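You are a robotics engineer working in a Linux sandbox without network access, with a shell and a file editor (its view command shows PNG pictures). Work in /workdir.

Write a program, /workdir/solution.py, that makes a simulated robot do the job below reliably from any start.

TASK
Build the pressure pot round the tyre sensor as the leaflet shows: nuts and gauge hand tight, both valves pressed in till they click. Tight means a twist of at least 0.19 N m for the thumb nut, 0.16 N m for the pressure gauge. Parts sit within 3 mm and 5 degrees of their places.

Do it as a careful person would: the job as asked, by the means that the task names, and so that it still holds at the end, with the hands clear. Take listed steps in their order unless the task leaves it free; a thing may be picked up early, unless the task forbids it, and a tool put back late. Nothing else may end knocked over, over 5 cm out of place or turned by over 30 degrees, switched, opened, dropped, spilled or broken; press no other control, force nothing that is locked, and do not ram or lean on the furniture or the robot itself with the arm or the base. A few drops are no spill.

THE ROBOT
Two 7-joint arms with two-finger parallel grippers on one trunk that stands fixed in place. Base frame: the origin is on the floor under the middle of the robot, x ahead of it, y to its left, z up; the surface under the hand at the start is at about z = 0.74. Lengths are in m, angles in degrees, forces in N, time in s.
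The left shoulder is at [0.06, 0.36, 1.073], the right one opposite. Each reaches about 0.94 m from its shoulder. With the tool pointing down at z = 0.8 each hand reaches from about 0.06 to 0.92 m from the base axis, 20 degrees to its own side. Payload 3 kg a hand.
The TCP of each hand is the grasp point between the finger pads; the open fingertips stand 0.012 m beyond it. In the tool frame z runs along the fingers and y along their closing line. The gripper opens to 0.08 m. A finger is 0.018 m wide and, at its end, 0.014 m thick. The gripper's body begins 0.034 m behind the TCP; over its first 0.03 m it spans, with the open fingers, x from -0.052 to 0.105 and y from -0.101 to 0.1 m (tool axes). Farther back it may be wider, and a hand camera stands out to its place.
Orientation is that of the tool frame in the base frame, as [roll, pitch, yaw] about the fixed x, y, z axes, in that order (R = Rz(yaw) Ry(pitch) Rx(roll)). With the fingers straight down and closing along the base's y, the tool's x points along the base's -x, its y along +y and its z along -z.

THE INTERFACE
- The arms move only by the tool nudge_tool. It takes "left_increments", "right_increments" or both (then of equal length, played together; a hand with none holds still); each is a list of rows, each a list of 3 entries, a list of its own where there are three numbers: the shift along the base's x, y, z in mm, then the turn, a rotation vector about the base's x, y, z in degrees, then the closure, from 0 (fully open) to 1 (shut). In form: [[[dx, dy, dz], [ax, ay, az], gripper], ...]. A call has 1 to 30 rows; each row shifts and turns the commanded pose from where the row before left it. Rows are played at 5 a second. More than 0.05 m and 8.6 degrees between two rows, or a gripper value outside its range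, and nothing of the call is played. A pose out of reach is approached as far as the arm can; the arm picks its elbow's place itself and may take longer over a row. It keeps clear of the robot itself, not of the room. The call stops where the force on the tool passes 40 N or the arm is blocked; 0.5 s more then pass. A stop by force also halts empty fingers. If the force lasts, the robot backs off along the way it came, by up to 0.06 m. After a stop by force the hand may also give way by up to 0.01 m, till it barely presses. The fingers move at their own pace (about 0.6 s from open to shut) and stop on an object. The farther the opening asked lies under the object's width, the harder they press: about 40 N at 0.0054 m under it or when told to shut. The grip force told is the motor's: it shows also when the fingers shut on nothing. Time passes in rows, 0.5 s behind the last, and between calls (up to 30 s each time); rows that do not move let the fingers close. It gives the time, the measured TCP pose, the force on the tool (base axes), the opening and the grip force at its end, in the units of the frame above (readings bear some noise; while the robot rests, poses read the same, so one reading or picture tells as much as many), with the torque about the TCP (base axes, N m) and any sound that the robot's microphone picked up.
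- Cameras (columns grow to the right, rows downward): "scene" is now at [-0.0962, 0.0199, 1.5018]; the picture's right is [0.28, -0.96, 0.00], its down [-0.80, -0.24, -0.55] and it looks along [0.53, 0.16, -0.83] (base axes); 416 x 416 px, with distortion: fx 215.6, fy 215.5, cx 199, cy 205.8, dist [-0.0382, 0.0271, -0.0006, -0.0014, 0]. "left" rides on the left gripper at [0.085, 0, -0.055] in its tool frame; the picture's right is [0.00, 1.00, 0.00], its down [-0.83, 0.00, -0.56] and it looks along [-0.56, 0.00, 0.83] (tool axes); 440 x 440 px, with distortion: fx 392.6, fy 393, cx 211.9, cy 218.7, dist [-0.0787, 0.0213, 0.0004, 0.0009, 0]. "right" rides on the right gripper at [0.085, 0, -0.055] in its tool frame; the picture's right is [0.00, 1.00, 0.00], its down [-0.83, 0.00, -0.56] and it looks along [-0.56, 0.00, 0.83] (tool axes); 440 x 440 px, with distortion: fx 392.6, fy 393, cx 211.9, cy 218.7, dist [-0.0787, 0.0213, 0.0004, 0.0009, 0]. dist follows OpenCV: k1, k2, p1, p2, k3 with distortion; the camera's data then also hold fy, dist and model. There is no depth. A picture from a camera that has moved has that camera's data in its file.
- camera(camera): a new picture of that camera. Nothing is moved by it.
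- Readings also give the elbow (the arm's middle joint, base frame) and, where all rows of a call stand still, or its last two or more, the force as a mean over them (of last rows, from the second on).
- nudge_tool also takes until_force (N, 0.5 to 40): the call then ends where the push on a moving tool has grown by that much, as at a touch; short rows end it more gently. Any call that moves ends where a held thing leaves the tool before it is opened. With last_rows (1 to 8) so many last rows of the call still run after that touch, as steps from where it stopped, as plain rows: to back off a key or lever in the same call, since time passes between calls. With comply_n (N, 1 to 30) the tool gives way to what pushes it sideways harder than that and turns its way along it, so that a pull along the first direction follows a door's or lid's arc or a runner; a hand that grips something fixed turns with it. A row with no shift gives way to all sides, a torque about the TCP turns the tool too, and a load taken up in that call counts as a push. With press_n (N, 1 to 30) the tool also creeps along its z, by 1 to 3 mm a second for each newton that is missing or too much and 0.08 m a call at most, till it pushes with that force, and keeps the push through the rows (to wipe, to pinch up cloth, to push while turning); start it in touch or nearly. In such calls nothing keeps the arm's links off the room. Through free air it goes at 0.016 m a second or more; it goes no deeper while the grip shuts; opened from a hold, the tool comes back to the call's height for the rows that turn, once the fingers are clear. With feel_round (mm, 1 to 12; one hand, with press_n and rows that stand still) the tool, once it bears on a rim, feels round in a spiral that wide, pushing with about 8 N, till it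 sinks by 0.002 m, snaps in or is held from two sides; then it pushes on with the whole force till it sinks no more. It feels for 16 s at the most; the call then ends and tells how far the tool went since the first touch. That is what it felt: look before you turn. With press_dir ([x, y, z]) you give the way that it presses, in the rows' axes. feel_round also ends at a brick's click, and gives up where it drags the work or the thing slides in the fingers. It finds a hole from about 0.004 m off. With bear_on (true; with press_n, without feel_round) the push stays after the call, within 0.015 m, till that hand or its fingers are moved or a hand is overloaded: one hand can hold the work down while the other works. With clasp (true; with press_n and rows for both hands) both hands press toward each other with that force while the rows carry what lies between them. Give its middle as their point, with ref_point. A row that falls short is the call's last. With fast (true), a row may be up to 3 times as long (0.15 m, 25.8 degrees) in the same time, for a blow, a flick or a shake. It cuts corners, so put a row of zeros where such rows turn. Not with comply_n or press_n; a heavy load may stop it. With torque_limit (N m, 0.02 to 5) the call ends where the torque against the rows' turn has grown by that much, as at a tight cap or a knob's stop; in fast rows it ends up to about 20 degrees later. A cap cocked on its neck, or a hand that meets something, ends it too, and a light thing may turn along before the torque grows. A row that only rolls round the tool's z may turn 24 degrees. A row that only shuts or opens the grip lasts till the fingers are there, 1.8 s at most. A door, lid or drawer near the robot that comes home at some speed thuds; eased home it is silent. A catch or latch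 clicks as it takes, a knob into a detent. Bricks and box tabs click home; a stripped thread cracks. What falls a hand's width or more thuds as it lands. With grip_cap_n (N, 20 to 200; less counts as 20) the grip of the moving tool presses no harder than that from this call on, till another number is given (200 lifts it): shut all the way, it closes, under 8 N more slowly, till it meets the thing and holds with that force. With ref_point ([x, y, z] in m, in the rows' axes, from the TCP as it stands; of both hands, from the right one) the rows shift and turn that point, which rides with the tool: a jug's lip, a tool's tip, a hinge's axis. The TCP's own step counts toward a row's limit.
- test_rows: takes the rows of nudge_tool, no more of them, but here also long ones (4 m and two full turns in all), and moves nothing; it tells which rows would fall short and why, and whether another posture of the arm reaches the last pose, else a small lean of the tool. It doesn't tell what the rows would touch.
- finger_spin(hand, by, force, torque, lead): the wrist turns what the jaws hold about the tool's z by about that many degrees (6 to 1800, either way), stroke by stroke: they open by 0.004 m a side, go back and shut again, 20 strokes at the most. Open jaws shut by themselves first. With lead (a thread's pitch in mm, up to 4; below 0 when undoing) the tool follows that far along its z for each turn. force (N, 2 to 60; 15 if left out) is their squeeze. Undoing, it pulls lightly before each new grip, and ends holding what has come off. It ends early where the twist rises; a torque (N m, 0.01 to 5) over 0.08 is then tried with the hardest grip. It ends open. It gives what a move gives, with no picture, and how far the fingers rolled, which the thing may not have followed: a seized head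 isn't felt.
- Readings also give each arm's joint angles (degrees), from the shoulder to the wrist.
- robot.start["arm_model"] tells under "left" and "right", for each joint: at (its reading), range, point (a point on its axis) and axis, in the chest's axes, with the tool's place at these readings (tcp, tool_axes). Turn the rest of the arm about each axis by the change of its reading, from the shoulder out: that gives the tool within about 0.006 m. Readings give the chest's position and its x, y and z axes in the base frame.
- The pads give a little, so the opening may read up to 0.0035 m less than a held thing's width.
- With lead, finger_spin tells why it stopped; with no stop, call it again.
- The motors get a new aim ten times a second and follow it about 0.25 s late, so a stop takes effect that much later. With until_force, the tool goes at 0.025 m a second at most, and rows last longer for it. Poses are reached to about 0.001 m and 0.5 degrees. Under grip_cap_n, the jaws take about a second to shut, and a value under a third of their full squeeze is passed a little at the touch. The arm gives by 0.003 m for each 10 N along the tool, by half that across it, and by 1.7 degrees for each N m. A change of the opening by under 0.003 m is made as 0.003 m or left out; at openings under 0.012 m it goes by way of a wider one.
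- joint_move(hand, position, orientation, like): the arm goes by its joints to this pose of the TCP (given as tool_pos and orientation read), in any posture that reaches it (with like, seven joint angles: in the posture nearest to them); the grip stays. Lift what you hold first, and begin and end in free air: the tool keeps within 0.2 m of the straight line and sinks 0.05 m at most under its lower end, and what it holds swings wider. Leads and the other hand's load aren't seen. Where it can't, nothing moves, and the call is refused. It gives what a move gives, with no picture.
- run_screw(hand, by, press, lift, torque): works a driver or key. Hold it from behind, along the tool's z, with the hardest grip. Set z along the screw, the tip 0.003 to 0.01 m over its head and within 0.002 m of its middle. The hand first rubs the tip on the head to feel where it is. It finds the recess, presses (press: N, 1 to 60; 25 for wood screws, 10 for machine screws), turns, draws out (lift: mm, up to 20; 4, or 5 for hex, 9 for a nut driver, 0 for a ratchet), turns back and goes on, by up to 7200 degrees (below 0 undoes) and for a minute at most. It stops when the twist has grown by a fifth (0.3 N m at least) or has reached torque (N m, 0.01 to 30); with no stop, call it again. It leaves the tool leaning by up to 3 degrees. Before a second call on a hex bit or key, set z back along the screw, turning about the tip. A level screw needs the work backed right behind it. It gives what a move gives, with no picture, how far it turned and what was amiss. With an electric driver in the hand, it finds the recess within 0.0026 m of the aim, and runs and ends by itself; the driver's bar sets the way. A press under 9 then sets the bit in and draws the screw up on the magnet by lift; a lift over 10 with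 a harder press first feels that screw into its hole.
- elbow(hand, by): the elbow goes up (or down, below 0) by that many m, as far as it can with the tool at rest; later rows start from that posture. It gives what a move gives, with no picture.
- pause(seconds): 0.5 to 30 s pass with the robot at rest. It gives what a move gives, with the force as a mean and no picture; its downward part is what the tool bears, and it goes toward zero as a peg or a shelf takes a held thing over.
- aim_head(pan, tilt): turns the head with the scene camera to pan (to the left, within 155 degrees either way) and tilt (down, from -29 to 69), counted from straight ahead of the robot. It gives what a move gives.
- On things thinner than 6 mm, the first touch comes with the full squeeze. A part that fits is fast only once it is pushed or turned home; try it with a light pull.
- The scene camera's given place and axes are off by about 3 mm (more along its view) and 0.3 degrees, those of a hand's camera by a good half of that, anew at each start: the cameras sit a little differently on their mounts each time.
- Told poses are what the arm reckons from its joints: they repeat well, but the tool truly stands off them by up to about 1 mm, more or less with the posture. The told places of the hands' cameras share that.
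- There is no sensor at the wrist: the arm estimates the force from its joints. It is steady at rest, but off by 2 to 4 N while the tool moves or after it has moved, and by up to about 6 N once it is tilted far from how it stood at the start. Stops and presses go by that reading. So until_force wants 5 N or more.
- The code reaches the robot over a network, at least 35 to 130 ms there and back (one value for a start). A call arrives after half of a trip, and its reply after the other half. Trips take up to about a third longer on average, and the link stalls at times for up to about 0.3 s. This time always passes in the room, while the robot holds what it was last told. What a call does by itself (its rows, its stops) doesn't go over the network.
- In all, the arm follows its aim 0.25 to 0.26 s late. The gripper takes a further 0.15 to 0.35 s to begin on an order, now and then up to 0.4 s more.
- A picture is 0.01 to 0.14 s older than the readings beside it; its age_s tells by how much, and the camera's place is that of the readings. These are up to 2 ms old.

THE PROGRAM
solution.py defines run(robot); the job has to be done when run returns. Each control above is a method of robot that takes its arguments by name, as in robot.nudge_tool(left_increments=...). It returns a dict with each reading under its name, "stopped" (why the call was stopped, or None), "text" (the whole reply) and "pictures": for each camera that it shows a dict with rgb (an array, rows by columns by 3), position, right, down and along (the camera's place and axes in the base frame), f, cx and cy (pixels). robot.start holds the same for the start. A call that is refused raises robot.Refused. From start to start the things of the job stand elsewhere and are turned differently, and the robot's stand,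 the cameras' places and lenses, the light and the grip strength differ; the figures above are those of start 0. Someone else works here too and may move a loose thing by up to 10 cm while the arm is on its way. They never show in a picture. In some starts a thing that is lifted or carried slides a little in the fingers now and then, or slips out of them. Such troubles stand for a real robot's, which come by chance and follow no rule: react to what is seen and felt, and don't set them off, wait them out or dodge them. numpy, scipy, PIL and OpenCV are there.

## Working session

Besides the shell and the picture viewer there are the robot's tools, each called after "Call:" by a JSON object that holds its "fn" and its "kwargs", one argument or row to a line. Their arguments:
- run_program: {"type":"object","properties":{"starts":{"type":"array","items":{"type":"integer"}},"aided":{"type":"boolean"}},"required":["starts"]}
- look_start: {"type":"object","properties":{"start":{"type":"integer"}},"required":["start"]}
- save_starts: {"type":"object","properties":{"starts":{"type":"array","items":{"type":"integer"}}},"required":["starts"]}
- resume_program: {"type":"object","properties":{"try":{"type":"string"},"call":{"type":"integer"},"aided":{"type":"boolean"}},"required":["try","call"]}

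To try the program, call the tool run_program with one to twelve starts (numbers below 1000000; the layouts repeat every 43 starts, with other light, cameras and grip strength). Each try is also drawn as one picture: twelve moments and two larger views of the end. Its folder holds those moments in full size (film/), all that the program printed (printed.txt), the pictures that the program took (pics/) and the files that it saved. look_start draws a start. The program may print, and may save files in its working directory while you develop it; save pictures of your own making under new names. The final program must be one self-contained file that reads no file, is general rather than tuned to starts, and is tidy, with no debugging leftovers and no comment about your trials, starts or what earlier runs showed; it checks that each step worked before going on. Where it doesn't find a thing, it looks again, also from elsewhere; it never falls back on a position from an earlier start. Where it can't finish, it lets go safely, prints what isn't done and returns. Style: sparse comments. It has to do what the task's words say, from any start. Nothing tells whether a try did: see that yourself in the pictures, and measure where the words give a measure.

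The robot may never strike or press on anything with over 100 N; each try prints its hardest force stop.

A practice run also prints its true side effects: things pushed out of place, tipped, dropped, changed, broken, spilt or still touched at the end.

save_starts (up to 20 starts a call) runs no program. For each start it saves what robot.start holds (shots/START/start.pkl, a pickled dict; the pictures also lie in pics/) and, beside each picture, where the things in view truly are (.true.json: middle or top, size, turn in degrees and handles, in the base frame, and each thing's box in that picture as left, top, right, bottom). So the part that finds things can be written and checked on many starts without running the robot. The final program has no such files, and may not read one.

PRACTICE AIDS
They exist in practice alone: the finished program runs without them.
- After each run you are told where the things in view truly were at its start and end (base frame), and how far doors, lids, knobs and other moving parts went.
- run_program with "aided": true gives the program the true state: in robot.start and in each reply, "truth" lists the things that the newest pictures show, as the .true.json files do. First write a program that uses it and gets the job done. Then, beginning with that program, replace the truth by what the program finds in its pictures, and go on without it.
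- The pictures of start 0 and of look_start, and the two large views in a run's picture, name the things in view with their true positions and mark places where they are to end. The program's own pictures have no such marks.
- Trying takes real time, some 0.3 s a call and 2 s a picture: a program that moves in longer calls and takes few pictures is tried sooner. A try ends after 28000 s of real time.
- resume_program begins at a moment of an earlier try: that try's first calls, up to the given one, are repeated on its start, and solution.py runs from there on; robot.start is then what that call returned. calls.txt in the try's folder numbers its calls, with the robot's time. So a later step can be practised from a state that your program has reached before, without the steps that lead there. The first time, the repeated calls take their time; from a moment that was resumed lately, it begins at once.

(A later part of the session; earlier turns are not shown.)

```bash
cd /workdir; cat src/a_geom.py src/b_models.py
```

```text
import copy

import cv2
import numpy as np
from scipy import ndimage
from scipy.spatial.transform import Rotation

# Lengths are in mm, angles in degrees, poses are 4 x 4 matrices in the base frame.
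X, Y, Z = np.eye(3)
TABLE_Z, BOARD_Z = 740.0, 751.0
DOWN = np.diag([-1.0, 1.0, -1.0])


def unit(v):
    v = np.asarray(v, float)
    return v / (np.linalg.norm(v, axis=-1, keepdims=True) + 1e-12)


def turn(axis, angle=1.0):
    return Rotation.from_rotvec(np.asarray(axis, float) * angle, degrees=True).as_matrix()


def rotvec(R):
    return Rotation.from_matrix(R).as_rotvec(degrees=True)


def pose(p=(0, 0, 0), R=np.eye(3)):
    T = np.eye(4)
    T[:3, :3], T[:3, 3] = R, p
    return T


def flat(x, y, z, yaw=0.0):
    return pose((x, y, z), turn(Z, yaw))


def inv(T):
    return pose(-T[:3, :3].T @ T[:3, 3], T[:3, :3].T)


def apply(T, P):
    return np.asarray(P, float) @ T[:3, :3].T + T[:3, 3]


def shifted(T, d):
    return pose(T[:3, 3] + d, T[:3, :3])


def yaw_of(v):
    return float(np.degrees(np.arctan2(v[1], v[0])))


def heading(yaw):
    return np.array([np.cos(np.radians(yaw)), np.sin(np.radians(yaw)), 0.0])


def wrap(a, period=360.0):
    return (a + period / 2) % period - period / 2


def angle(a, b):
    return float(np.degrees(np.arccos(np.clip(unit(a) @ unit(b), -1, 1))))


def swing(a, b):
    """The smallest rotation that takes direction a to b."""
    axis = np.cross(unit(a), unit(b))
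    if np.linalg.norm(axis) < 1e-9:
        axis = np.cross(a, X if abs(unit(a)[0]) < 0.9 else Y)
    return turn(unit(axis), angle(a, b))


def gap(a, b):
    return float(np.linalg.norm(np.asarray(a)[:2] - np.asarray(b)[:2]))


class Round:
    """A cylinder, bored or not, along the z of its own frame."""

    def __init__(self, r, z0, z1, bore=0.0, at=None, rims="tb", wall=True, holes="tb", arcs=None, colour="grey"):
        self.r, self.z0, self.z1, self.bore = r, z0, z1, bore
        self.at = np.eye(4) if at is None else at
        self.wall, self.arcs, self.colour, self.glass = wall, arcs, colour, colour == "teal"
        ends = {"t": z1, "b": z0}
        self.circles = [(r, ends[e]) for e in rims] + [(bore, ends[e]) for e in holes if bore]
        ring = np.array([heading(a) for a in range(0, 360, 15)])
        self.corners = np.vstack([r * ring + z * Z for z in (z0, z1)])
        self.mouths = [bore * ring + z * Z for z in (z0, z1) if bore]

    def lines(self, eye, step):
        P, D = [np.zeros((0, 3))], [np.zeros((0, 3))]
        for r, z in self.circles:
            a = np.linspace(0, 2 * np.pi, max(12, int(2 * np.pi * r / step)), endpoint=False)
            if self.arcs and r == self.r:
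                a = a[self.arcs(np.degrees(a))]
            P.append(np.c_[r * np.cos(a), r * np.sin(a), np.full(len(a), z)])
            D.append(np.c_[-np.sin(a), np.cos(a), np.zeros(len(a))])
        far = np.hypot(eye[0], eye[1])
        if self.wall and far > self.r:
            n = max(1, int((self.z1 - self.z0) / step))
            z = self.z0 + (np.arange(n) + 0.5) * (self.z1 - self.z0) / n
            for side in (-1, 1):
                a = np.arctan2(eye[1], eye[0]) + side * np.arccos(self.r / far)
                P.append(np.c_[np.full(n, self.r * np.cos(a)), np.full(n, self.r * np.sin(a)), z])
                D.append(np.tile(Z, (n, 1)))
        return np.vstack(P), np.vstack(D)

    def hides(self, P, eye, margin):
        d = eye - P
        dz = np.where(abs(d[:, 2]) < 1e-6, 1e-6, d[:, 2])
        ta, tb = (self.z0 - margin - P[:, 2]) / dz, (self.z1 + margin - P[:, 2]) / dz
        lo, hi = np.maximum(np.minimum(ta, tb), 0), np.minimum(np.maximum(ta, tb), 1)
        p, d = P[:, :2], d[:, :2]
        near = np.clip(-(p * d).sum(1) / ((d * d).sum(1) + 1e-9), lo, np.maximum(lo, hi))
        r_lo, r_hi, r_near = (np.linalg.norm(p + t[:, None] * d, axis=1) for t in (lo, hi, near))
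        return (lo < hi) & (r_near < self.r + margin) & (np.maximum(r_lo, r_hi) > self.bore - margin)

    def distance(self, P):
        rho = np.hypot(P[..., 0], P[..., 1])
        dr = np.maximum(rho - self.r, self.bore - rho) if self.bore else rho - self.r
        dz = np.maximum(P[..., 2] - self.z1, self.z0 - P[..., 2])
        return np.hypot(np.maximum(dr, 0), np.maximum(dz, 0)) + np.minimum(np.maximum(dr, dz), 0)

    def shell(self, step):
        rings = [(self.r, z) for z in np.linspace(self.z0, self.z1, int((self.z1 - self.z0) / step) + 2)]
        rings += [(r, z) for r in np.arange(self.bore, self.r, step) for z in (self.z0, self.z1)]
        P = []
        for r, z in rings:
            a = np.linspace(0, 2 * np.pi, max(8, int(2 * np.pi * r / step)), endpoint=False)
            P.append(np.c_[r * np.cos(a), r * np.sin(a), np.full(len(a), z)])
        return np.vstack(P)


class Block:
    """A box whose upright edges may be rounded."""

    glass, mouths = False, ()

    def __init__(self, xs, ys, zs, corner=0.0, at=None, rims="tb", colour="grey"):
        self.lo, self.hi = np.array([xs, ys, zs], float).T
        self.at = np.eye(4) if at is None else at
        self.corner, self.rims, self.colour = corner, rims, colour
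        ring = self.outline(corner / 2)[0] if corner else np.array([[x, y, 0] for x in xs for y in ys])
        self.corners = np.vstack([ring + z * Z for z in zs])

    def outline(self, step):
        c, (x0, y0, _), (x1, y1, _) = self.corner, self.lo, self.hi
        hubs = np.array([[x1 - c, y1 - c, 0], [x0 + c, y1 - c, 0], [x0 + c, y0 + c, 0], [x1 - c, y0 + c, 0]])
        P, D = [], []
        for k in range(4):
            n = int(c * np.pi / 2 / step)
            for a in 90 * k + (np.arange(n) + 0.5) * 90 / max(n, 1):
                P.append([hubs[k] + c * heading(a)])
                D.append([heading(a + 90)])
            side = hubs[(k + 1) % 4] - hubs[k]
            n = int(np.linalg.norm(side) / step)
            P.append(hubs[k] + c * heading(90 * k + 90) + np.outer((np.arange(n) + 0.5) / max(n, 1), side))
            D.append(np.tile(unit(side), (n, 1)))
        return np.vstack(P), np.vstack(D)

    def lines(self, eye, step):
        if not self.rims:
            return np.zeros((0, 3)), np.zeros((0, 3))
        P, D = self.outline(step)
        ends = {"t": self.hi[2], "b": self.lo[2]}
        return np.vstack([P + ends[e] * Z for e in self.rims]), np.vstack([D] * len(self.rims))

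    def hides(self, P, eye, margin):
        if self.corner:
            t = np.linspace(0, 1, 25) ** 2 * np.linalg.norm(self.hi - self.lo)
            return (self.distance(P[:, None] + unit(eye - P)[:, None] * t[:, None]) < margin).any(1)
        d = np.where(abs(eye - P) < 1e-6, 1e-6, eye - P)
        ta, tb = (self.lo - margin - P) / d, (self.hi + margin - P) / d
        return np.maximum(np.minimum(ta, tb).max(1), 0) < np.minimum(np.maximum(ta, tb).min(1), 1)

    def distance(self, P):
        q = abs(P - (self.lo + self.hi) / 2) - (self.hi - self.lo) / 2
        a, b = q[..., 0] + self.corner, q[..., 1] + self.corner
        dr = np.hypot(np.maximum(a, 0), np.maximum(b, 0)) + np.minimum(np.maximum(a, b), 0) - self.corner
        return np.hypot(np.maximum(dr, 0), np.maximum(q[..., 2], 0)) + np.minimum(np.maximum(dr, q[..., 2]), 0)

    def shell(self, step):
        axes = [np.linspace(a, b, max(2, int(np.ceil((b - a) / step)) + 1)) for a, b in zip(self.lo, self.hi)]
        P = np.stack(np.meshgrid(*axes, indexing="ij"), -1).reshape(-1, 3)
        return P[((P == self.lo) | (P == self.hi)).any(1)]


class Wire:
    """Edges to be seen, with no body."""

    glass = True

    def __init__(self, points):
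        self.points, self.at = np.array(points, float), np.eye(4)

    def lines(self, eye, step):
        P, D = [], []
        for a, b in zip(self.points, self.points[1:]):
            n = max(1, int(np.linalg.norm(b - a) / step))
            P.append(a + np.outer((np.arange(n) + 0.5) / n, b - a))
            D.append(np.tile(unit(b - a), (n, 1)))
        return np.vstack(P), np.vstack(D)


def hidden(P, eye, bodies, margin):
    """Which points the (shape, pose) pairs hide from the eye."""
    out = np.zeros(len(P), bool)
    for shape, T in bodies:
        for piece in shape:
            if not piece.glass:
                back = inv(T @ piece.at)
                out |= piece.hides(apply(back, P), apply(back, eye), margin)
    return out


def distance(P, bodies):
    out = np.full(np.shape(P)[:-1], 1e4)
    for shape, T in bodies:
        for piece in shape:
            out = np.minimum(out, piece.distance(apply(inv(T @ piece.at), P)))
    return out


def shell(shape, step):
    return np.vstack([apply(piece.at, piece.shell(step)) for piece in shape])


def placed(shape, T):
    """The shape as it lies in a frame where its pose is T."""
    pieces = [copy.copy(piece) for piece in shape]
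    for piece in pieces:
        piece.at = T @ piece.at
    return pieces
ROD_RADIUS, ROD_TOP, PLATE_TOP, DISC_TOP, SOCKET_TOP = 61.5, 103.0, 13.0, 23.3, 27.1
SEAL_HEIGHT, TUBE_HEIGHT, LID_PLATE, LID_TOP, WASHER_HEIGHT = 4.0, 54.0, 8.0, 28.0, 3.0
LID_LEVEL = PLATE_TOP + 2 * SEAL_HEIGHT + TUBE_HEIGHT
RODS = [ROD_RADIUS * heading(a) for a in (0, 120, 240)]
SOCKETS = {"safety valve": np.array([-78.5, -55.4, SOCKET_TOP]), "filler valve": np.array([-78.5, 55.4, SOCKET_TOP])}
STEM = pose((14.5, 0, 8), turn(Y, 69.7))

SHAPES = {
    "base": [Block((-97.2, 77.8), (-80, 80), (0, PLATE_TOP), colour="blue"),
             Round(47.8, PLATE_TOP, DISC_TOP - 2, wall=False), Round(45.8, DISC_TOP - 2, DISC_TOP, rims="t", wall=False),
             Round(10.9, PLATE_TOP, SOCKET_TOP, 3.7, pose(SOCKETS["safety valve"] * [1, 1, 0]), holes="t", colour="red"),
             Round(10.9, PLATE_TOP, SOCKET_TOP, 6.2, pose(SOCKETS["filler valve"] * [1, 1, 0]), holes="t", colour="brass"),
             *[Round(3, PLATE_TOP, ROD_TOP, at=pose(p), rims="t") for p in RODS]],
    "safety valve": [Round(3.4, 0, 11.5, rims="b"), Round(7.85, 11.5, 29.6, rims="b", colour="red"),
                     Round(9.85, 29.6, 37.7, colour="red")],
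    "filler valve": [Round(4.8, 0, 11.7, rims="b", colour="brass"), Round(8.8, 11.7, 27.6, colour="brass"),
                     Round(6, 27.6, 29.5, rims="", wall=False, colour="brass"), Round(3.6, 29.5, 47.7, rims="t", colour="brass")],
    "sensor": [Block((-14.6, 14.6), (-32.9, 32.9), (0, 12.8), 8, colour="black"), Block((-8.1, 8.1), (3.8, 25.9), (12.8, 12.81), rims="t"),
               Round(6.7, 3, 20, at=STEM, rims="t"), Round(4.4, 20, 31, at=STEM, rims="", wall=False),
               Round(3.7, 31, 37.5, at=STEM, colour="brass")],
    "seal": [Round(56.5, 0, SEAL_HEIGHT, 48.4, colour="red")],
    "tube": [Round(54.5, 0, TUBE_HEIGHT, 48.4, colour="teal")],
    "lid": [Round(57.4, 0, LID_PLATE, arcs=lambda a: abs(wrap(a, 120)) > 11.5), Round(16, LID_PLATE, LID_TOP, 6.4, holes="t"),
            *[Round(12.1, 0, LID_PLATE, 3.6, flat(*p, yaw_of(p)), arcs=lambda a: abs(wrap(a)) < 112) for p in RODS]],
    "washer": [Round(8.8, 0, WASHER_HEIGHT, 3.8)],
    "nut": [Round(7.4, 0, 5, 3.1, rims="b", colour="brass"), Round(12.6, 5, 14.7, 3.1, colour="black")],
    "gauge": [Round(5, 0, 19, rims="b", colour="brass"), Round(25, 19, 35.5, colour="black"), Round(25.4, 35.5, 40.6, rims="t"),
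              Round(22.5, 40.6, 40.61, rims="t", wall=False)],
}

# The board's frame lies on its top face, x away from the robot.
PEGS = [np.array([-35.0, y, 8.0]) for y in (-150, -205, -260)]
HOLDERS = [Round(12.2, 0, 14.3, 4.3, flat(-75, -330, 0), holes="t"), Round(13.6, 0, 14.3, 5.6, flat(0, -330, 0), holes="t"),
           Round(13.6, 0, 14.3, 5.6, flat(95, -330, 0), holes="t")]
RAILS = [Block((x - 60, x + 60), (y + s - 2.5, y + s + 2.5), (0, 8), rims="t")
         for x, y in ((85, 330), (-65, 330), (80, -190)) for s in (-30, 30)]
BOARD = [Block((-165, 165), (-400, 400), (TABLE_Z - BOARD_Z, 0), rims="t"), *HOLDERS, *RAILS,
         *[Round(5.5, 0, 8, at=pose(p * [1, 1, 0]), rims="", wall=False) for p in PEGS]]
FLOOR = [Block((x, x + 100), (y, y + 200), (-1, 0)) for x in (-299, -199, -99) for y in range(-700, 700, 200)]
# The leaflet's frame lies on the table at the middle of its front foot.
LEAFLET = [Block((-8, 100), (-222, 222), (0, 290), at=pose(R=turn(Y, 20)))]

MOUNT = pose((85, 0, -54.45), np.array([Y, -unit([0.8266, 0, 0.5628]), unit([-0.5628, 0, 0.8266])]).T)
PAD_OUTLINE = np.array([
    [9.81, 8.74, -2.06], [9.82, 8.52, 9.22], [9.68, -1.95, 9.11], [1.66, 0.23, 13.06], [1.49, 0.29, 11.02],
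    [-3.29, 0.22, 13.18], [-8.02, 0.21, 11.98], [-10.3, 0.5, 7.39], [-6.39, 0.48, 2.37], [-9.46, 0.25, 1.98],
    [-6.73, -0.85, -5.9], [-7.22, 7.55, -5.82]])
TIP = 12.0
PALM = [Block((-23, 23), (-103, 103), (-66, -34)), Block((-31, 31), (-103, 103), (-120, -66)),
        Block((-53, -23), (-19, 19), (-80, -41)),
        Block((-20, 20), (-18, 18), (-26, 1), at=MOUNT @ pose(R=turn(Z, 90))),
        Block((23, 80), (-7, 7), (-100, -70)), Round(47, -260, -107)]


def fingers(opening):
    half = opening / 2
    return [Block((-w, w), sorted((s * (half + a), s * (half + b))), zs)
            for s in (-1, 1) for w, a, b, zs in ((9, 0, 14.5, (-6, TIP)), (10, 7, 21, (-16, -6)), (11, 11, 27, (-34, -16)))]


def pad_outlines(opening):
    return [Wire((PAD_OUTLINE + Y * opening / 2) * [1, s, 1]) for s in (-1, 1)]
```

```bash
cd /workdir; cat src/e_arm.py src/f_plan.py
```

```text
class Trouble(Exception):
    """A step did not go as it should."""


class Unreachable(Trouble):
    """No posture does what is wanted."""


class Chain:
    """The kinematics of one arm, for many postures at once."""

    def __init__(self, model, chest):
        self.at = np.array(model["at"], float)
        self.low, self.high = np.array(model["range"], float).T
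        self.points = apply(chest, 1000 * np.array(model["point"]))
        self.axes = unit(np.array(model["axis"]) @ chest[:3, :3].T)
        self.tool = chest @ pose(1000 * np.array(model["tcp"]), np.array(model["tool_axes"]).T)

    def forward(self, q):
        R, p = np.tile(np.eye(3), (len(q), 1, 1)), np.zeros((len(q), 3))
        points, axes = [], []
        for k in range(7):
            points.append(R @ self.points[k] + p)
            axes.append(R @ self.axes[k])
            R = R @ turn(np.outer(q[:, k] - self.at[k], self.axes[k]))
            p = points[-1] - R @ self.points[k]
        return R @ self.tool[:3, :3], R @ self.tool[:3, 3] + p, np.stack(points, 1), np.stack(axes, 1)

    def solve(self, poses, seed, rounds):
        """Joint angles for the poses with the last joint left unbounded, and how far each falls short."""
        q = np.array(np.broadcast_to(seed, (len(poses), 7)), float)
        for _ in range(rounds + 1):
            R, p, points, axes = self.forward(q)
            error = np.c_[(poses[:, :3, 3] - p) / 300, np.radians(rotvec(poses[:, :3, :3] @ R.transpose(0, 2, 1)))]
            J = np.concatenate([np.cross(axes, p[:, None] - points) / 300, axes], 2)
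            step = (J @ np.linalg.solve(J.transpose(0, 2, 1) @ J + 2e-3 * np.eye(6), error[..., None]))[..., 0]
            q += np.degrees(step * np.minimum(1, 0.3 / (abs(step).max(1, keepdims=True) + 1e-9)))
            q[:, :6] = np.clip(q[:, :6], self.low[:6], self.high[:6])
        return q, 300 * np.linalg.norm(error, axis=1)

    def postures(self, poses):
        """Joint angles near the rest posture, whatever the roll about the tool."""
        upright = np.array([pose(T[:3, 3], swing(self.tool[:3, 2], T[:3, 2]) @ self.tool[:3, :3]) for T in poses])
        keys, first, back = np.unique(upright.round(2).reshape(-1, 16), axis=0, return_index=True, return_inverse=True)
        q, short = self.solve(upright[first], self.at, 30)
        q, short = q[back.ravel()], short[back.ravel()]
        R, _, _, axes = self.forward(q)
        middle = (self.low[6] + self.high[6]) / 2
        q[:, 6] = middle + wrap(q[:, 6] + (rotvec(poses[:, :3, :3] @ R.transpose(0, 2, 1)) * axes[:, 6]).sum(1) - middle)
        return q, short

    def strain(self, q, short):
        """Nought for an easy posture, growing towards the joints' limits and the stretched arm."""
        room = np.minimum(q - self.low, self.high - q)
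        cost = (np.clip(1 - room / 35, 0, None) ** 2).sum(1) * 4 + np.clip((60 - q[:, 3]) / 20, 0, None) ** 2
        return np.where((short < 1) & (room.min(1) > 4) & (q[:, 3] > 33), cost, np.inf)


def between(A, B, stride=40.0, twist=None):
    """Poses from A to B, one a row, rolling by the given twist about the tool."""
    lean = rotvec(swing(A[:3, 2], B[:3, 2]))
    if twist is None:
        twist = yaw_of((turn(lean) @ A[:3, :3]).T @ B[:3, 0])
    shift = B[:3, 3] - A[:3, 3]
    n = int(max(np.linalg.norm(shift) / stride, np.hypot(np.linalg.norm(lean), twist) / 8.2)) + 1
    return [pose(A[:3, 3] + k / n * shift, turn(lean, k / n) @ A[:3, :3] @ turn(Z, twist * k / n)) for k in range(1, n + 1)]


def ahead(T, d):
    return shifted(T, d * T[:3, 2])


class Link:
    """The robot and its latest readings."""

    def __init__(self, robot):
        self.robot, self.state = robot, robot.start

    def call(self, name, **arguments):
        try:
            reply = getattr(self.robot, name)(**arguments)
        except self.robot.Refused as refusal:
            raise Trouble(f"{name} was refused: {refusal}") from None
        if "time_s" in reply:
            self.state = reply
        return reply


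class Arm:
    def __init__(self, link, name):
        self.link, self.name = link, name
        self.side = 1 if name == "left" else -1
        state = link.state
        chest = pose(1000 * np.array(state["chest position"]), np.array(state["chest axes"]).T)
        self.chain = Chain(state["arm_model"][name], chest)
        self.aim, self.closure = self.tool, 0.0
        self.mount, self.tint = MOUNT, None
        self.held, self.hold, self.grasp = None, None, None

    def reading(self, what):
        return np.array(self.link.state[f"{self.name}_{what}"], float)

    @property
    def tool(self):
        return pose(1000 * self.reading("tool_pos"), Rotation.from_euler("xyz", self.reading("orientation"), degrees=True).as_matrix())

    @property
    def opening(self):
        return 1000 * float(self.reading("grip_width"))

    def rows(self, poses):
        return [[(B[:3, 3] - A[:3, 3]).tolist(), rotvec(B[:3, :3] @ A[:3, :3].T).tolist(), self.closure]
                for A, B in zip([self.aim, *poses], poses)]

    def play(self, poses, **options):
        for k in range(0, len(poses), 30):
            chunk = poses[k:k + 30]
            reply = self.link.call("nudge_tool", **{self.name + "_increments": self.rows(chunk)}, **options)
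            astray = np.linalg.norm(self.tool[:3, 3] - chunk[-1][:3, 3]) > 4
            self.aim = self.tool if reply["stopped"] or astray or "press_n" in options else chunk[-1]
            if reply["stopped"]:
                break
        return reply

    def follow(self, poses):
        reply = self.play(poses)
        miss = inv(poses[-1]) @ self.tool
        if reply["stopped"] or np.linalg.norm(miss[:3, 3]) > 5 or np.linalg.norm(rotvec(miss[:3, :3])) > 3:
            raise Trouble(f"the {self.name} hand did not get there: {reply['stopped']}")

    def line(self, T, stride=20.0):
        self.follow(between(self.aim, T, stride))

    def trim(self, T, within=0.35, tries=4):
        """Take out what the arm's friction leaves between the tool and the pose."""
        for _ in range(tries):
            now = self.tool
            error = T[:3, 3] - now[:3, 3]
            if np.linalg.norm(error) < within:
                break
            self.play([pose(self.aim[:3, 3] + 0.7 * error, T[:3, :3])])

    def guarded(self, T, force, stride=4.0):
        """Move until something pushes back; tells whether it did."""
        return bool(self.play(between(self.aim, T, stride), until_force=force)["stopped"])

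    def grip(self, opening, **options):
        self.closure = float(np.clip(1 - opening / 80, 0, 1))
        return self.play([self.aim], **options)

    def picture(self):
        return View(self.link.call("camera", camera=self.name)["pictures"][self.name], self)

    def reaches(self, poses):
        """Whether the joints can follow these poses from where they are."""
        q = self.reading("joint angles")[None]
        for T in poses[1::2] + poses[-1:]:
            q, short = self.chain.solve(T[None], q, 4)
            if short[0] > 6 or not self.chain.low[6] + 2 < q[0, 6] < self.chain.high[6] - 2:
                return False
        return True
STANDOFF = 45.0


class Thing:
    def __init__(self, kind, T):
        self.kind, self.T, self.shape = kind, T, SHAPES[kind]
        self.views, self.seat = [], None

    @property
    def body(self):
        return self.shape, self.T

    @property
    def centre(self):
        return apply(self.T, MIDDLES[self.kind])


class World:
    """What is known to stand on the table."""

    def __init__(self):
        self.board, self.leaflet, self.brink, self.things = None, None, None, []

    def bodies(self, skip=()):
        fixed = [(shape, T) for shape, T in ((BOARD, self.board), (LEAFLET, self.leaflet)) if T is not None]
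        return fixed + [thing.body for thing in self.things if thing not in skip]

    def all(self, kind):
        return [thing for thing in self.things if thing.kind == kind]

    def showing(self, skip=()):
        """The bodies whose colours could be taken for a part's."""
        return [(LEAFLET, self.leaflet), (FLOOR, self.brink)] + [thing.body for thing in self.things if thing not in skip]

    def ground(self, P):
        return np.where((abs(apply(inv(self.board), P)[..., :2]) < [165, 400]).all(-1), BOARD_Z, TABLE_Z)

    def clearance(self, shape, poses, skip=(), enough=30.0):
        """For each pose, how far the shape keeps from everything."""
        poses = np.asarray(poses)
        own = shell(shape, 14)
        points = own @ poses[:, :3, :3].transpose(0, 2, 1) + poses[:, None, :3, 3]
        out = np.minimum(points[..., 2].min(1) - TABLE_Z, enough)
        broad = [(BOARD[:1], self.board), (LEAFLET, self.leaflet)]
        out = np.minimum(out, distance(points, [body for body in broad if body[1] is not None]).min(1))
        small = [thing.body for thing in self.things if thing not in skip]
        if self.board is not None:
            small.append((BOARD[1:], self.board))
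        if not small:
            return out
        cloud = np.vstack([apply(T, cached_shell(pieces)) for pieces, T in small])
        cloud = cloud[cloud[:, 2] > points[..., 2].min() - enough]
        low, high = own.min(0) - enough, own.max(0) + enough
        for k, T in enumerate(poses):
            if out[k] > 0:
                near = apply(inv(T), cloud[cloud[:, 2] > points[k, :, 2].min() - enough])
                near = near[((near > low) & (near < high)).all(1)]
                out[k] = min(out[k], distance(near, [(shape, np.eye(4))]).min(initial=enough))
        return out


SHELLS = {}


def cached_shell(pieces):
    for piece in pieces:
        if piece not in SHELLS:
            SHELLS[piece] = shell([piece], 5)
    return np.vstack([SHELLS[piece] for piece in pieces])


def crowding(room, least, ample):
    return np.where(room < least, np.inf, 4 * np.clip((ample - room) / (ample - least), 0, None) ** 2)


class Mover:
    """Takes the hands from place to place, clear of the world and of each other."""

    def __init__(self, robot):
        self.link = Link(robot)
        self.arms = [Arm(self.link, name) for name in ("right", "left")]
        self.world = World()

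    def other(self, arm):
        return self.arms[arm is self.arms[0]]

    def strain(self, arm, poses):
        q, short = arm.chain.postures(poses)
        points = arm.chain.forward(q)[2]
        forearm = points[:, 4, None] + np.linspace(0, 0.6, 4)[:, None] * (points[:, 3] - points[:, 4])[:, None]
        room = np.minimum(distance(forearm, self.world.bodies()), forearm[..., 2] - TABLE_Z).min(1)
        return np.where(room > 85, arm.chain.strain(q, short), np.inf)

    def rate(self, arm, poses, opening, skip=(), rise=0.0):
        """The cost of bringing the hand to each pose along its fingers, and of lifting it from there."""
        stands = [poses] + [np.array([ahead(T, -d) for T in poses]) for d in (STANDOFF / 3, STANDOFF)]
        if rise:
            stands.append(np.array([shifted(T, rise * Z) for T in poses]))
        cost = np.where(poses[:, 2, 2] < 0.05, 0.0, np.inf)
        for stand in stands:
            for shape, least, ample in ((fingers(opening), 0.4, 3.0), (PALM, 2.5, 14)):
                live = np.flatnonzero(np.isfinite(cost))
                if len(live):
                    cost[live] = np.maximum(cost[live], crowding(self.world.clearance(shape, stand[live], skip, ample), least, ample))
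        live = np.flatnonzero(np.isfinite(cost))
        if len(live):
            cost[live] += np.max([self.strain(arm, stand[live]) for stand in (stands[0], *stands[2:])], 0)
        return cost

    def outline(self, arm):
        return PALM + fingers(arm.opening) + (placed(arm.held.shape, arm.hold) if arm.held else [])

    def routes(self, arm, goal):
        start = arm.aim
        twist = yaw_of((swing(start[:3, 2], goal[:3, 2]) @ start[:3, :3]).T @ goal[:3, 0])
        for height in (0, 860, 900, 950, 1010, 1080):
            if 0 < height < min(start[2, 3], goal[2, 3]) + 10:
                continue
            up, over = (shifted(T, Z * max(0, height - T[2, 3])) for T in (start, goal))
            for roll in (twist, twist - np.copysign(360, twist)):
                yield ((between(start, up, 30) if height > start[2, 3] else []) + between(up, over, twist=roll)
                       + (between(over, goal, 25) if height > goal[2, 3] else []))

    def travel(self, arm, goal, alone=True):
        if alone:
            self.park(self.other(arm))
        shape, skip = self.outline(arm), [arm.held]
        ends = self.world.clearance(shape, [arm.aim, goal], skip)
        for route in self.routes(arm, goal):
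            along = np.array([T[:3, 3] for T in route])
            need = np.minimum.reduce([np.full(len(route), 20.0)] + [
                end - 1 + 0.15 * np.linalg.norm(along - T[:3, 3], axis=1) for end, T in zip(ends, (arm.aim, goal))])
            if (self.world.clearance(shape, route, skip) >= need).all() and arm.reaches(route):
                return arm.follow(route)
        self.swing_over(arm, goal)

    def swing_over(self, arm, goal):
        """Reach the goal by way of the joints, high above the table."""
        rest = np.array([430, 200 * arm.side, 1080])
        arm.line(shifted(arm.aim, Z * np.clip(960 - arm.aim[2, 3], 0, None)))
        arm.line(pose(rest, arm.aim[:3, :3]), 40)
        over = pose(rest, goal[:3, :3])
        like = arm.chain.postures(over[None])[0][0]
        self.link.call("joint_move", hand=arm.name, position=(rest / 1000).tolist(), like=like.tolist(),
                       orientation=Rotation.from_matrix(over[:3, :3]).as_euler("xyz", degrees=True).tolist())
        arm.aim = arm.tool
        arm.line(shifted(goal, Z * np.clip(960 - goal[2, 3], 0, None)), 40)
        arm.line(goal)

    def park(self, arm):
        rest = pose((360, 440 * arm.side, 1080), DOWN)
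        if np.linalg.norm(arm.aim[:3, 3] - rest[:3, 3]) > 20:
            self.travel(arm, rest, alone=False)

    def viewpoints(self, arm, target, reach, unlike=(), skip=()):
        """Tool poses that centre the target in the picture, and their costs."""
        poses = []
        for yaw in range(-180, 180, 30):
            for pitch in (34, 22, 10, -5):
                R = turn(Z, yaw) @ turn(Y, pitch) @ DOWN
                poses.append(pose(target - R @ (MOUNT[:3, 3] + reach * MOUNT[:3, 2]), R))
        poses = np.array(poses)
        cost = self.strain(arm, poses)
        live = np.flatnonzero(np.isfinite(cost))
        if len(live):
            cost[live] += crowding(self.world.clearance(self.outline(arm), poses[live], [arm.held]), 15, 30)
        others = self.world.bodies([*skip, arm.held])
        for k in np.flatnonzero(np.isfinite(cost)):
            sight = poses[k, :3, :3] @ MOUNT[:3, 2]
            cost[k] += angle(sight, -Z) / 20 + np.linalg.norm(rotvec(poses[k, :3, :3] @ arm.aim[:3, :3].T)) / 90
            cost[k] += sum(max(0, 38 - angle(sight, target - view.eye)) / 3 for view in unlike)
            cost[k] += 6 * hidden(target + np.array([[8, 0, 5], [-8, 0, 5], [0, 8, 5], [0, -8, 5]]), target - reach * sight, others, 0).mean()
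        return poses, cost

    def look(self, target, reach, arm=None, unlike=(), skip=()):
        """Take a picture of the place with the hand that is best suited."""
        options = []
        for hand in [arm] if arm else [a for a in self.arms if not a.held]:
            for farther, penalty in ((0, 0), (70, 2.5)):
                poses, cost = self.viewpoints(hand, target, reach + farther, unlike, skip)
                away = np.linalg.norm(hand.aim[:2, 3] - target[:2]) / 250 - hand.side * target[1] / 300
                options.append((cost.min() + penalty + away, hand, poses[cost.argmin()]))
                if cost.min() < 4:
                    break
        cost, hand, goal = min(options, key=lambda option: option[0])
        if not np.isfinite(cost):
            raise Unreachable("there is no way to look at that place")
        self.travel(hand, goal)
        return hand.picture()
```

```bash
cd /workdir; cat src/g_find.py src/h_handle.py; cat dev/x_dev.py dev/x_valve.py dev/build.py dev/replay.py
```

```text
# The parts in the order in which they are told apart, and how many there are.
COUNTS = {"base": 1, "seal": 2, "tube": 1, "lid": 1, "gauge": 1, "sensor": 1, "safety valve": 1, "filler valve": 1,
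          "washer": 3, "nut": 3}
NEAR_SWEEP = [(-90, -370), (70, -370), (70, -140), (-90, -140), (-90, 90), (70, 90), (70, 310), (-90, 310)]
FAR_SWEEP = [(-150, 440), (120, 460), (170, 200), (-170, 200), (-170, -30), (170, -30), (170, -260), (-170, -260),
             (-150, -480), (120, -480)]


class Gone(Trouble):
    """A thing is not where it was last seen."""


class Finder(Mover):
    """Keeps the picture of the world true."""

    def survey(self):
        world = self.world
        for arm in self.arms:
            self.park(arm)
        for pan, tilt in ((8, 50), (0, 58), (22, 45), (-10, 45)):
            self.link.call("aim_head", pan=pan, tilt=tilt)
            world.board, world.leaflet, score = find_furniture(View(self.link.call("camera", camera="scene")["pictures"]["scene"]))
            if score > 0.4:
                break
        else:
            raise Trouble("the parts board and the leaflet were not found")
        views = self.sweep(NEAR_SWEEP)
        for arm in self.arms:
            self.calibrate(arm, [view for view in views if view.arm is arm])
        board = refine_board(views, world.board)
        world.board, world.leaflet, world.brink = board, board @ inv(world.board) @ world.leaflet, find_brink(views, board)
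        if not self.take_stock(views):
            self.take_stock(views + self.sweep(FAR_SWEEP))

    def sweep(self, places):
        views = []
        for x, y in places:
            try:
                views.append(self.look(apply(self.world.board, [x, y, 0]), 330, self.arms[y > 0]))
            except Unreachable:
                continue
        return views

    def calibrate(self, arm, views):
        mount, share = max((find_mount(view) for view in views), key=lambda found: found[1], default=(None, 0))
        if share < 0.6:
            raise Trouble(f"the {arm.name} camera does not show its fingers")
        arm.mount, arm.tint = mount, np.median([board_tint(view, self.world.board) for view in views], 0)
        for view in views:
            view.camera = view.tool @ mount

    def take_stock(self, views):
        """Find all the loose parts anew; tells whether none is missing."""
        world = self.world
        world.things = [thing for thing in world.things if thing.seat is not None]
        for kind, count in COUNTS.items():
            wanted = count - len(world.all(kind))
            if wanted:
                least = 0.62 if kind in ("washer", "gauge") else 0.4
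                world.things += [Thing(kind, T) for score, T in search(kind, views, world, count=wanted) if score > least]
        return len(world.things) == sum(COUNTS.values())

    def two_views(self, thing, arm=None):
        reach = 135 + 0.9 * RADII[thing.kind]
        first = self.look(thing.centre, reach, arm, skip=[thing])
        return [first, self.look(thing.centre, reach, first.arm, [first], [thing])]

    def measure(self, thing, arm=None):
        """Fix a thing's pose from close by, going after it if it has been moved."""
        for attempt in range(4):
            views = self.two_views(thing, arm)
            T, colour, edges = locate(thing.kind, views, thing.centre, self.world, [thing], 25)
            if colour > 0.45 and edges > (0.3 if thing.kind == "tube" else 0.42):
                thing.T, thing.views = T, views
                return
            self.find_again(thing, attempt)
            arm = None
        raise Trouble(f"the {thing.kind} could not be made out")

    def find_again(self, thing, effort=0):
        place = np.array([*thing.centre[:2], BOARD_Z])
        for step in range(min(effort, 2), 3):
            views = self.sweep((NEAR_SWEEP, NEAR_SWEEP + FAR_SWEEP)[step - 1]) if step else [self.look(place, 350, skip=[thing])]
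            found = search(thing.kind, views, self.world, [thing])
            if found and found[0][0] > (0.5 if step < 2 else 0.4):
                thing.T, thing.views = found[0][1], []
                return
        raise Trouble(f"the {thing.kind} is nowhere to be seen")

    def confirm(self, thing, view):
        """Check with a newer view that a measured thing has not stirred, and sharpen its pose."""
        free = unexplained(view, self.world.showing([thing]))
        score, there = Window(view, thing.kind, thing.centre, free, 6).best(thing.T)
        if score < 0.4 or gap(there[:3, 3], thing.T[:3, 3]) > 3.5:
            raise Gone(f"the {thing.kind} has been moved")
        tilt = min(TILTS.get(thing.kind, 0.3), 3)
        thing.views = thing.views + [view]
        thing.T, _ = refit(thing.kind, thing.T, thing.views, [1, 1, 1, tilt, tilt, 2], self.world.bodies([thing]), (2, 1.2, 0.8))
class Hold:
    """A way to grip a thing: the tool's pose in the thing's frame, and the jaws' width on it and before."""

    def __init__(self, tool, width, play, cost=0.0):
        self.tool, self.width, self.gape, self.cost = tool, width, width + play, cost

    def turned(self, R):
        other = copy.copy(self)
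        other.tool = pose(R=R) @ self.tool
        return other


def leaning(point, depth, lean=0.0, roll=0.0):
    """The tool leaning about its closing line, with the point this deep between the pads."""
    return ahead(pose(point, turn(Z, roll) @ turn(Y, lean) @ DOWN), -depth)


def side_holds(height, width, leans, depths):
    return [Hold(leaning(height * Z, depth, lean), width, play, min(abs(lean), 90) / 45 + depth / 8 + (14 - play) / 6)
            for lean in leans for depth in depths for play in (14, 6)]


def end_holds(length):
    across = np.array([Y, Z, X]).T
    return [Hold(ahead(pose(length / 2 * Z, across @ turn(Z, roll)), -8), length, 10, 2.5) for roll in (0, 180)]


def wall_holds(radius, height, width):
    return [Hold(leaning([0, radius, height], TIP, roll=roll), width, 12) for roll in (0, 180)]


VALVE_LEANS = (0, 20, -20, 50, 57, 63, 69, 76, 90, -50)
ODD_LEANS = (-65, -90, 110, -110, 135, -135, 155, -155, 180)
HOLDS = {
    "safety valve": side_holds(30, 19.7, VALVE_LEANS, (4, 7.5)),
    "filler valve": side_holds(23.5, 17.6, VALVE_LEANS, (4, 7.5)),
    "sensor": [Hold(leaning([x, 0, 6], TIP, lean, roll), 65.8, 13, abs(lean) / 20 + abs(x) / 5)
               for x in (0, 4) for lean in (0, 12, -12) for roll in (0, 180)],
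    "seal": wall_holds(52.45, 0.8, 8.1),
    "tube": wall_holds(51.45, TUBE_HEIGHT - 13, 6.1),
    "lid": [Hold(leaning([0, 0, LID_PLATE + 4], TIP, roll=roll), 32, 16) for roll in range(0, 120, 15)],
    "washer": [Hold(leaning([0, 0, -0.7], TIP), 17.6, 10)],
    "nut": [Hold(leaning([0, 0, 5], TIP), 25.2, play, (14 - play) / 6) for play in (14, 6)],
    "gauge": [Hold(leaning([0, 0, 23], TIP), 50.4, 16)],
}
# Holds that only serve to put a thing down again in a better way.
LOOSE_HOLDS = {
    "safety valve": side_holds(28, 19.7, ODD_LEANS, (4, 7.5)) + side_holds(17, 15.7, (-90, 90), (7.5,))
    + side_holds(0, 6.8, (-90, 90), (8.5,)) + end_holds(37.7),
    "filler valve": side_holds(21, 17.6, ODD_LEANS, (4, 7.5)) + side_holds(13, 17.6, (-90, 90), (7.5,))
    + side_holds(41, 7.2, (-90, 90), (7.5,)) + end_holds(47.7),
    "nut": side_holds(10, 25.2, [s * a for a in (12, 24, 36, 48, 62, 75, 90, 110, 130, 155, 180) for s in (1, -1)], (3, 6.5)),
    "gauge": side_holds(30, 50.4, (-90, -65, -50, -25, 25, 50, 65, 90), (2,)),
    "sensor": [Hold(leaning([0, y, 5], TIP, roll=roll), 29.2, 10, 1) for y in (-20, 20) for roll in (90, 270)],
}
SPINS = {kind: [turn(Z, a) for a in range(0, 360, step)]
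         for kind, step in (dict.fromkeys(SHAPES, 15) | {"sensor": 360, "lid": 120, "seal": 6, "tube": 6}).items()}


def levelled(thing):
    """A round thing's pose, spun about its axis so that its y lies level."""
    axis = thing.T[:3, 2]
    if len(SPINS[thing.kind]) < 4 or angle(axis, Z) < 3:
        return thing.T
    y = unit(np.cross(Z, axis + 1e-6 * X))
    return pose(thing.T[:3, 3], np.array([np.cross(y, axis), y, axis]).T)


def standing(kind, R, spot):
    """The pose of a thing that touches the surface at this spot in this attitude."""
    low = (np.vstack([apply(piece.at, piece.corners) for piece in SHAPES[kind]]) @ R.T)[:, 2].min()
    return pose(spot - (R @ MIDDLES[kind]) * [1, 1, 0] - low * Z, R)


class Plan:
    def __init__(self, cost, arm, hold, spin):
        self.cost, self.arm, self.hold, self.spin = cost, arm, hold, spin


class Handler(Finder):
    """Picks things up and puts them down."""

    def best_spin(self, arm, thing, T, hold, opening, rise=0.0):
        """The cheapest turn about its axis for holding a thing at this pose."""
        spins = SPINS[thing.kind]
        poses = np.array([T @ pose(R=R) @ hold.tool for R in spins])
        cost = self.rate(arm, poses, opening, [thing], rise) + (abs(poses[:, 2, 1]) * 12) ** 2 / 3
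        return cost.min(), spins[cost.argmin()]

    def plan(self, thing, T, goal):
        """The cheapest way to take a thing from one pose to another in one grip."""
        best = Plan(np.inf, None, None, None)
        for hold in sorted(HOLDS[thing.kind], key=lambda hold: hold.cost):
            for arm in self.arms:
                cost = hold.cost + (1.0 if thing.views and thing.views[0].arm is not arm else 0) - arm.side * T[1, 3] / 400 + 1.5
                if cost < best.cost:
                    taking, first = self.best_spin(arm, thing, T, hold, hold.gape)
                    if cost + taking < best.cost:
                        putting, last = self.best_spin(arm, thing, goal, hold, hold.width + 6, 25)
                        if cost + taking + putting < best.cost:
                            best = Plan(cost + taking + putting, arm, hold.turned(first), last @ first.T)
        return best

    def free_spots(self, thing):
        """Roomy places on the board, and on the lid once it is on."""
        world = self.world
        grid = apply(world.board, np.mgrid[-125:126:25, -350:351:25, :1].reshape(3, -1).T)
        bodies = [(BOARD[1:], world.board), (LEAFLET, world.leaflet)] + [other.body for other in world.things if other is not thing]
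        room = np.minimum(distance(grid + 6 * Z, bodies), distance(grid + 60 * Z, bodies)) - RADII[thing.kind]
        merit = np.minimum(room, 70) - 0.12 * np.linalg.norm(grid[:, :2] - [480, 0], axis=1)
        spots = []
        for k in np.argsort(-merit):
            if room[k] > 12 and len(spots) < 3 and all(gap(grid[k], spot) > 110 for spot in spots):
                spots.append(grid[k])
        lids = [lid for lid in world.all("lid") if lid.seat is not None and thing.kind == "nut"]
        return spots + [apply(lid.T, 38 * heading(a) + LID_PLATE * Z) for lid in lids for a in (60, 180, 300)]

    def plan_restage(self, thing, goal):
        """The cheapest way to lay a thing down where it can be gripped for its goal, and its pose at letting go."""
        kind = thing.kind
        takes = []
        for hold in HOLDS[kind] + LOOSE_HOLDS.get(kind, []):
            for arm in self.arms:
                cost, spin = self.best_spin(arm, thing, thing.T, hold, hold.gape)
                if np.isfinite(cost):
                    takes.append((cost + hold.cost, arm, hold, spin))
        takes.sort(key=lambda take: take[0])
        lying = "valve" in kind
        tips = (0, 12, -12, 24, -24) if lying or kind == "nut" else (0,)
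        best, final, onward = Plan(np.inf, None, None, None), None, {}
        for number, spot in enumerate(self.free_spots(thing)):
            options = [(yaw, side, tip) for yaw in range(0, 360, 30) for side in ((90, -90) if lying else (0,)) for tip in tips]
            poses = np.array([standing(kind, turn(Z, yaw) @ turn(Y, side + tip), spot) for yaw, side, tip in options])
            for cost, arm, hold, spin in takes[:30]:
                if cost + 1 > best.cost:
                    break
                total = cost + number / 3 + self.rate(arm, poses @ hold.tool, hold.width + 6, [thing], 25)
                total += np.array([abs(tip) * (0.6 if spot[2] > BOARD_Z + 5 else 0.15) for _, _, tip in options])
                for k in np.argsort(total)[:6]:
                    if total[k] + 1 > best.cost:
                        break
                    yaw, side, _ = options[k]
                    key = number, (yaw + side) % 360 if lying or kind in ("sensor", "lid") else 0
                    if key not in onward:
                        onward[key] = self.plan(thing, standing(kind, turn(Z, yaw) @ turn(Y, side), spot), goal).cost
                    if total[k] + onward[key] < best.cost:
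                        best, final = Plan(total[k] + onward[key], arm, hold.turned(spin), spin.T), poses[k] @ pose(R=spin.T)
        return best, final

    def fetch(self, thing, goal):
        """Get the thing into a hand so that it can be put at its goal; gives the spin that it is to have there."""
        for _ in range(8):
            try:
                self.measure(thing, self.plan(thing, levelled(thing), goal).arm)
                thing.T = levelled(thing)
                plan = self.plan(thing, thing.T, goal)
                if plan.cost > 9:
                    detour, final = self.plan_restage(thing, goal)
                    if detour.cost < plan.cost:
                        self.take(thing, detour)
                        self.set_down(detour.arm, final)
                        continue
                if not plan.arm:
                    raise Unreachable(f"there is no way to grip the {thing.kind}")
                self.take(thing, plan)
                return plan
            except Gone:
                self.find_again(thing)
        raise Trouble(f"the {thing.kind} could not be picked up")

    def set_down(self, arm, T):
        self.travel(arm, shifted(T @ inv(arm.hold), 20 * Z))
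        self.study_grip(arm, arm.picture())
        goal = T @ inv(arm.hold)
        arm.line(shifted(goal, 6 * Z))
        arm.guarded(shifted(goal, -1.5 * Z), 5, 1.5)
        self.release(arm, arm.grasp.gape)

    def take(self, thing, plan):
        arm, hold = plan.arm, plan.hold
        if arm.closure:
            arm.grip(80)
        self.travel(arm, ahead(thing.T @ hold.tool, -STANDOFF))
        self.confirm(thing, arm.picture())
        goal = thing.T @ hold.tool
        arm.grip(hold.gape)
        arm.line(ahead(goal, -STANDOFF + 8))
        if not arm.guarded(goal, 9):
            arm.trim(goal, 0.5, 2)
        elif np.linalg.norm(arm.tool[:3, 3] - goal[:3, 3]) < 2.5:
            arm.play([ahead(arm.aim, -1)])
        else:
            self.release(arm, hold.gape)
            raise Gone(f"the fingers met something on the way to the {thing.kind}")
        miss = (inv(arm.tool) @ goal)[:3, 3]
        arm.grip(0)
        if not hold.width - 4.5 < arm.opening < hold.width + 2:
            self.release(arm, hold.gape)
            raise Gone(f"the fingers did not close on the {thing.kind}")
        self.world.things.remove(thing)
        arm.held, arm.hold, arm.grasp = thing, pose(miss * [1, 0, 1]) @ inv(hold.tool), hold
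        arm.line(shifted(arm.aim, 30 * Z), 8)

    def release(self, arm, opening):
        """Let go and draw the hand back along its fingers."""
        arm.grip(opening)
        if arm.held:
            arm.held.T, arm.held.views = arm.tool @ arm.hold, []
            self.world.things.append(arm.held)
            arm.held = None
        arm.line(ahead(arm.aim, -14), 7)
        arm.line(ahead(arm.aim, 14 - STANDOFF))
        arm.grip(80)

    def study_grip(self, arm, view):
        """Measure how the thing really lies between the pads."""
        local, kind = view.from_tool(), arm.held.kind
        pinch = pose((0, 0, 6))
        shape = placed(SHAPES[kind], inv(pinch) @ arm.hold)
        T, share = fit([local], shape, pinch, [1, 0.15, 1, 0.5, 3, 0.5], (6, 4, 2, 1.2, 0.8), spacing=2.5)
        arm.hold = T @ inv(pinch) @ arm.hold
        return share
import pickle,time,os,json
def keep(job,name):
    w=job.world; out={'arm_model':job.model,'world':(w.board,w.leaflet,w.brink),'things':[(t.kind,t.T,t.seat) for t in w.things],
      'arms':[(a.mount,a.tint,a.aim,a.closure,a.held and a.held.kind,a.hold,a.grasp and vars(a.grasp)) for a in job.arms]}
    pickle.dump(out,open(name+'.pkl','wb')); print('KEPT',name,'t',job.link.state['time_s'])
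def restore(robot,cls,f):
    d=pickle.load(open(f,'rb')); robot.start.setdefault('arm_model',d['arm_model'])
    if 'time_s' not in robot.start: robot.start=dict(robot.pause(seconds=.5),arm_model=d['arm_model'])
    job=cls(robot); job.model=d['arm_model']; w=job.world; w.board,w.leaflet,w.brink=d['world']
    for k,T,seat in d['things']: t=Thing(k,T); t.seat=seat; w.things.append(t)
    for a,(m,tint,aim,c,held,hold,g) in zip(job.arms,d['arms']):
        a.mount,a.tint,a.aim,a.closure,a.hold=m,tint,aim,c,hold; a.held=held and Thing(held,np.eye(4))
        if g: a.grasp=Hold(None,0,0); vars(a.grasp).update(g)
    return job
r1=lambda x,n=1:np.round(x,n).tolist()
def six(T): return r1(np.r_[T[:3,3],rotvec(T[:3,:3])])
def snap(name,view,bodies,half=None):
    im=cv2.resize(np.clip(view.rgb[...,::-1]*120/np.median(view.rgb),0,255).astype(np.uint8),None,fx=2,fy=2,interpolation=cv2.INTER_CUBIC)
    for k,(shape,T) in enumerate(bodies):
        for u in Trace(view,shape,T,3,[b for j,b in enumerate(bodies) if j!=k],2.5).uv: cv2.circle(im,tuple(np.round((u*2+.5)*8).astype(int)),6,(0,255,0),-1,cv2.LINE_AA,3)
    cv2.imwrite(name+'.png',im)
class Tape:
    def __init__(s,robot): s.r=robot; s.start=robot.start; s.Refused=robot.Refused; s.tape=[]
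    def __getattr__(s,name):
        def f(**k):
            try: r=getattr(s.r,name)(**k)
            except s.Refused as e: s.tape.append((name,k,str(e))); raise
            s.tape.append((name,k,r)); return r
        return f
def taped(fn):
    def run(robot):
        if getattr(robot,'offline',0): return fn(robot)
        t=Tape(robot)
        try: fn(t)
        finally: pickle.dump((t.start,t.tape),open('tape.pkl','wb'))
    return run
def run(robot):
    j=Handler(robot); j.model=robot.start['arm_model']; j.survey(); keep(j,'survey'); w=j.world
    base=w.all('base')[0]; j.measure(base); print('base',six(base.T))
    for kind,stem in(('safety valve',11.5),('filler valve',11.7)):
        th=w.all(kind)[0]; seat=pose(SOCKETS[kind]-stem*Z); t=time.time()
        p=j.fetch(th,base.T@seat); a=p.arm; print(kind,p.cost,a.name,six(p.hold.tool),p.hold.gape,'open',a.opening)
        seat=seat@pose(R=p.spin)
        j.travel(a,shifted(base.T@seat@inv(a.hold),(stem+8)*Z))
        for k in range(2):
            v=a.picture(); h=a.hold; sh=j.study_grip(a,v); print('grip',sh,six(a.hold@inv(h)))
            B,sh=refit('base',base.T,[v],[2,2,1,.2,.2,1],[(th.shape,v.tool@a.hold)],(4,2,1.2,.8)); print('base',sh,six(inv(base.T)@B)); base.T=B
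            snap(f'{kind[0]}{k}',v,[base.body,(th.shape,v.tool@a.hold)])
            T=shifted(base.T@seat@inv(a.hold),(stem+3)*Z); a.line(T); a.trim(T)
        keep(j,'hover'+kind[0]); F0=a.reading('force')
        for k in range(22):
            r=a.play([shifted(a.aim,-Z)]); print(k,r1(apply(inv(base.T@seat),(a.tool@a.hold)[:3,3])),r1(a.reading('force')-F0),r['stopped'],r.get('sound'),[x for x in r['text'].split('\n') if 'click' in x or 'sound' in x])
            if r['stopped'] or 'click' in r['text'] or (a.reading('force')-F0)[2]>30: break
        j.release(a,p.hold.gape)
        j.measure(th,a); print('seated',six(inv(base.T@seat)@th.T)); th.seat=seat
        keep(j,'done'+kind[0])
import sys,glob
parts=[open(f).read().strip('\n') for f in sorted(glob.glob('/workdir/src/*.py'))]
skip=[a[1:] for a in sys.argv[1:] if a.startswith('-')]
parts=[open(f).read().strip('\n') for f in sorted(glob.glob('/workdir/src/*.py')) if not any(f.split('/')[-1].startswith(k) for k in skip)]
parts+=[open('/workdir/dev/'+a).read().strip('\n') for a in sys.argv[1:] if not a.startswith('-')]
open('/workdir/solution.py','w').write('\n\n\n'.join(parts)+'\n')
"replay a recorded run offline: python3 -i replay.py RUNDIR [own]  (own: use that run's solution.py)"
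import pickle,sys,os,runpy,numpy as np
class End(BaseException): pass
class Replay:
    offline=1
    class Refused(Exception): pass
    def __init__(s,d): s.start,s.tape=pickle.load(open(d+'/tape.pkl','rb')); s.k=0
    def __getattr__(s,name):
        def f(**k):
            if s.k>=len(s.tape): raise End('tape ended')
            n,a,r=s.tape[s.k]; s.k+=1
            if n!=name: raise End(f'diverged at {s.k}: {name} vs {n}')
            if isinstance(r,str): raise s.Refused(r)
            return r
        return f
def replay(d,own=False,patch=None):
    "returns (globals, frames' locals at the point where it ended)"
    d=os.path.abspath(d); g={}; f=d+'/solution.py' if own else '/workdir/solution.py'; exec(compile(open(f).read(),f,'exec'),g)
    if patch: patch(g)
    R=Replay(d); os.makedirs('/tmp/replay',exist_ok=True); os.chdir('/tmp/replay'); L={}
    try: g['run'](R)
    except BaseException as e:
        tb=e.__traceback__; print('ended:',repr(e),'at call',R.k)
        while tb: L[tb.tb_frame.f_code.co_name]=tb.tb_frame.f_locals; tb=tb.tb_next
    return g,L
```

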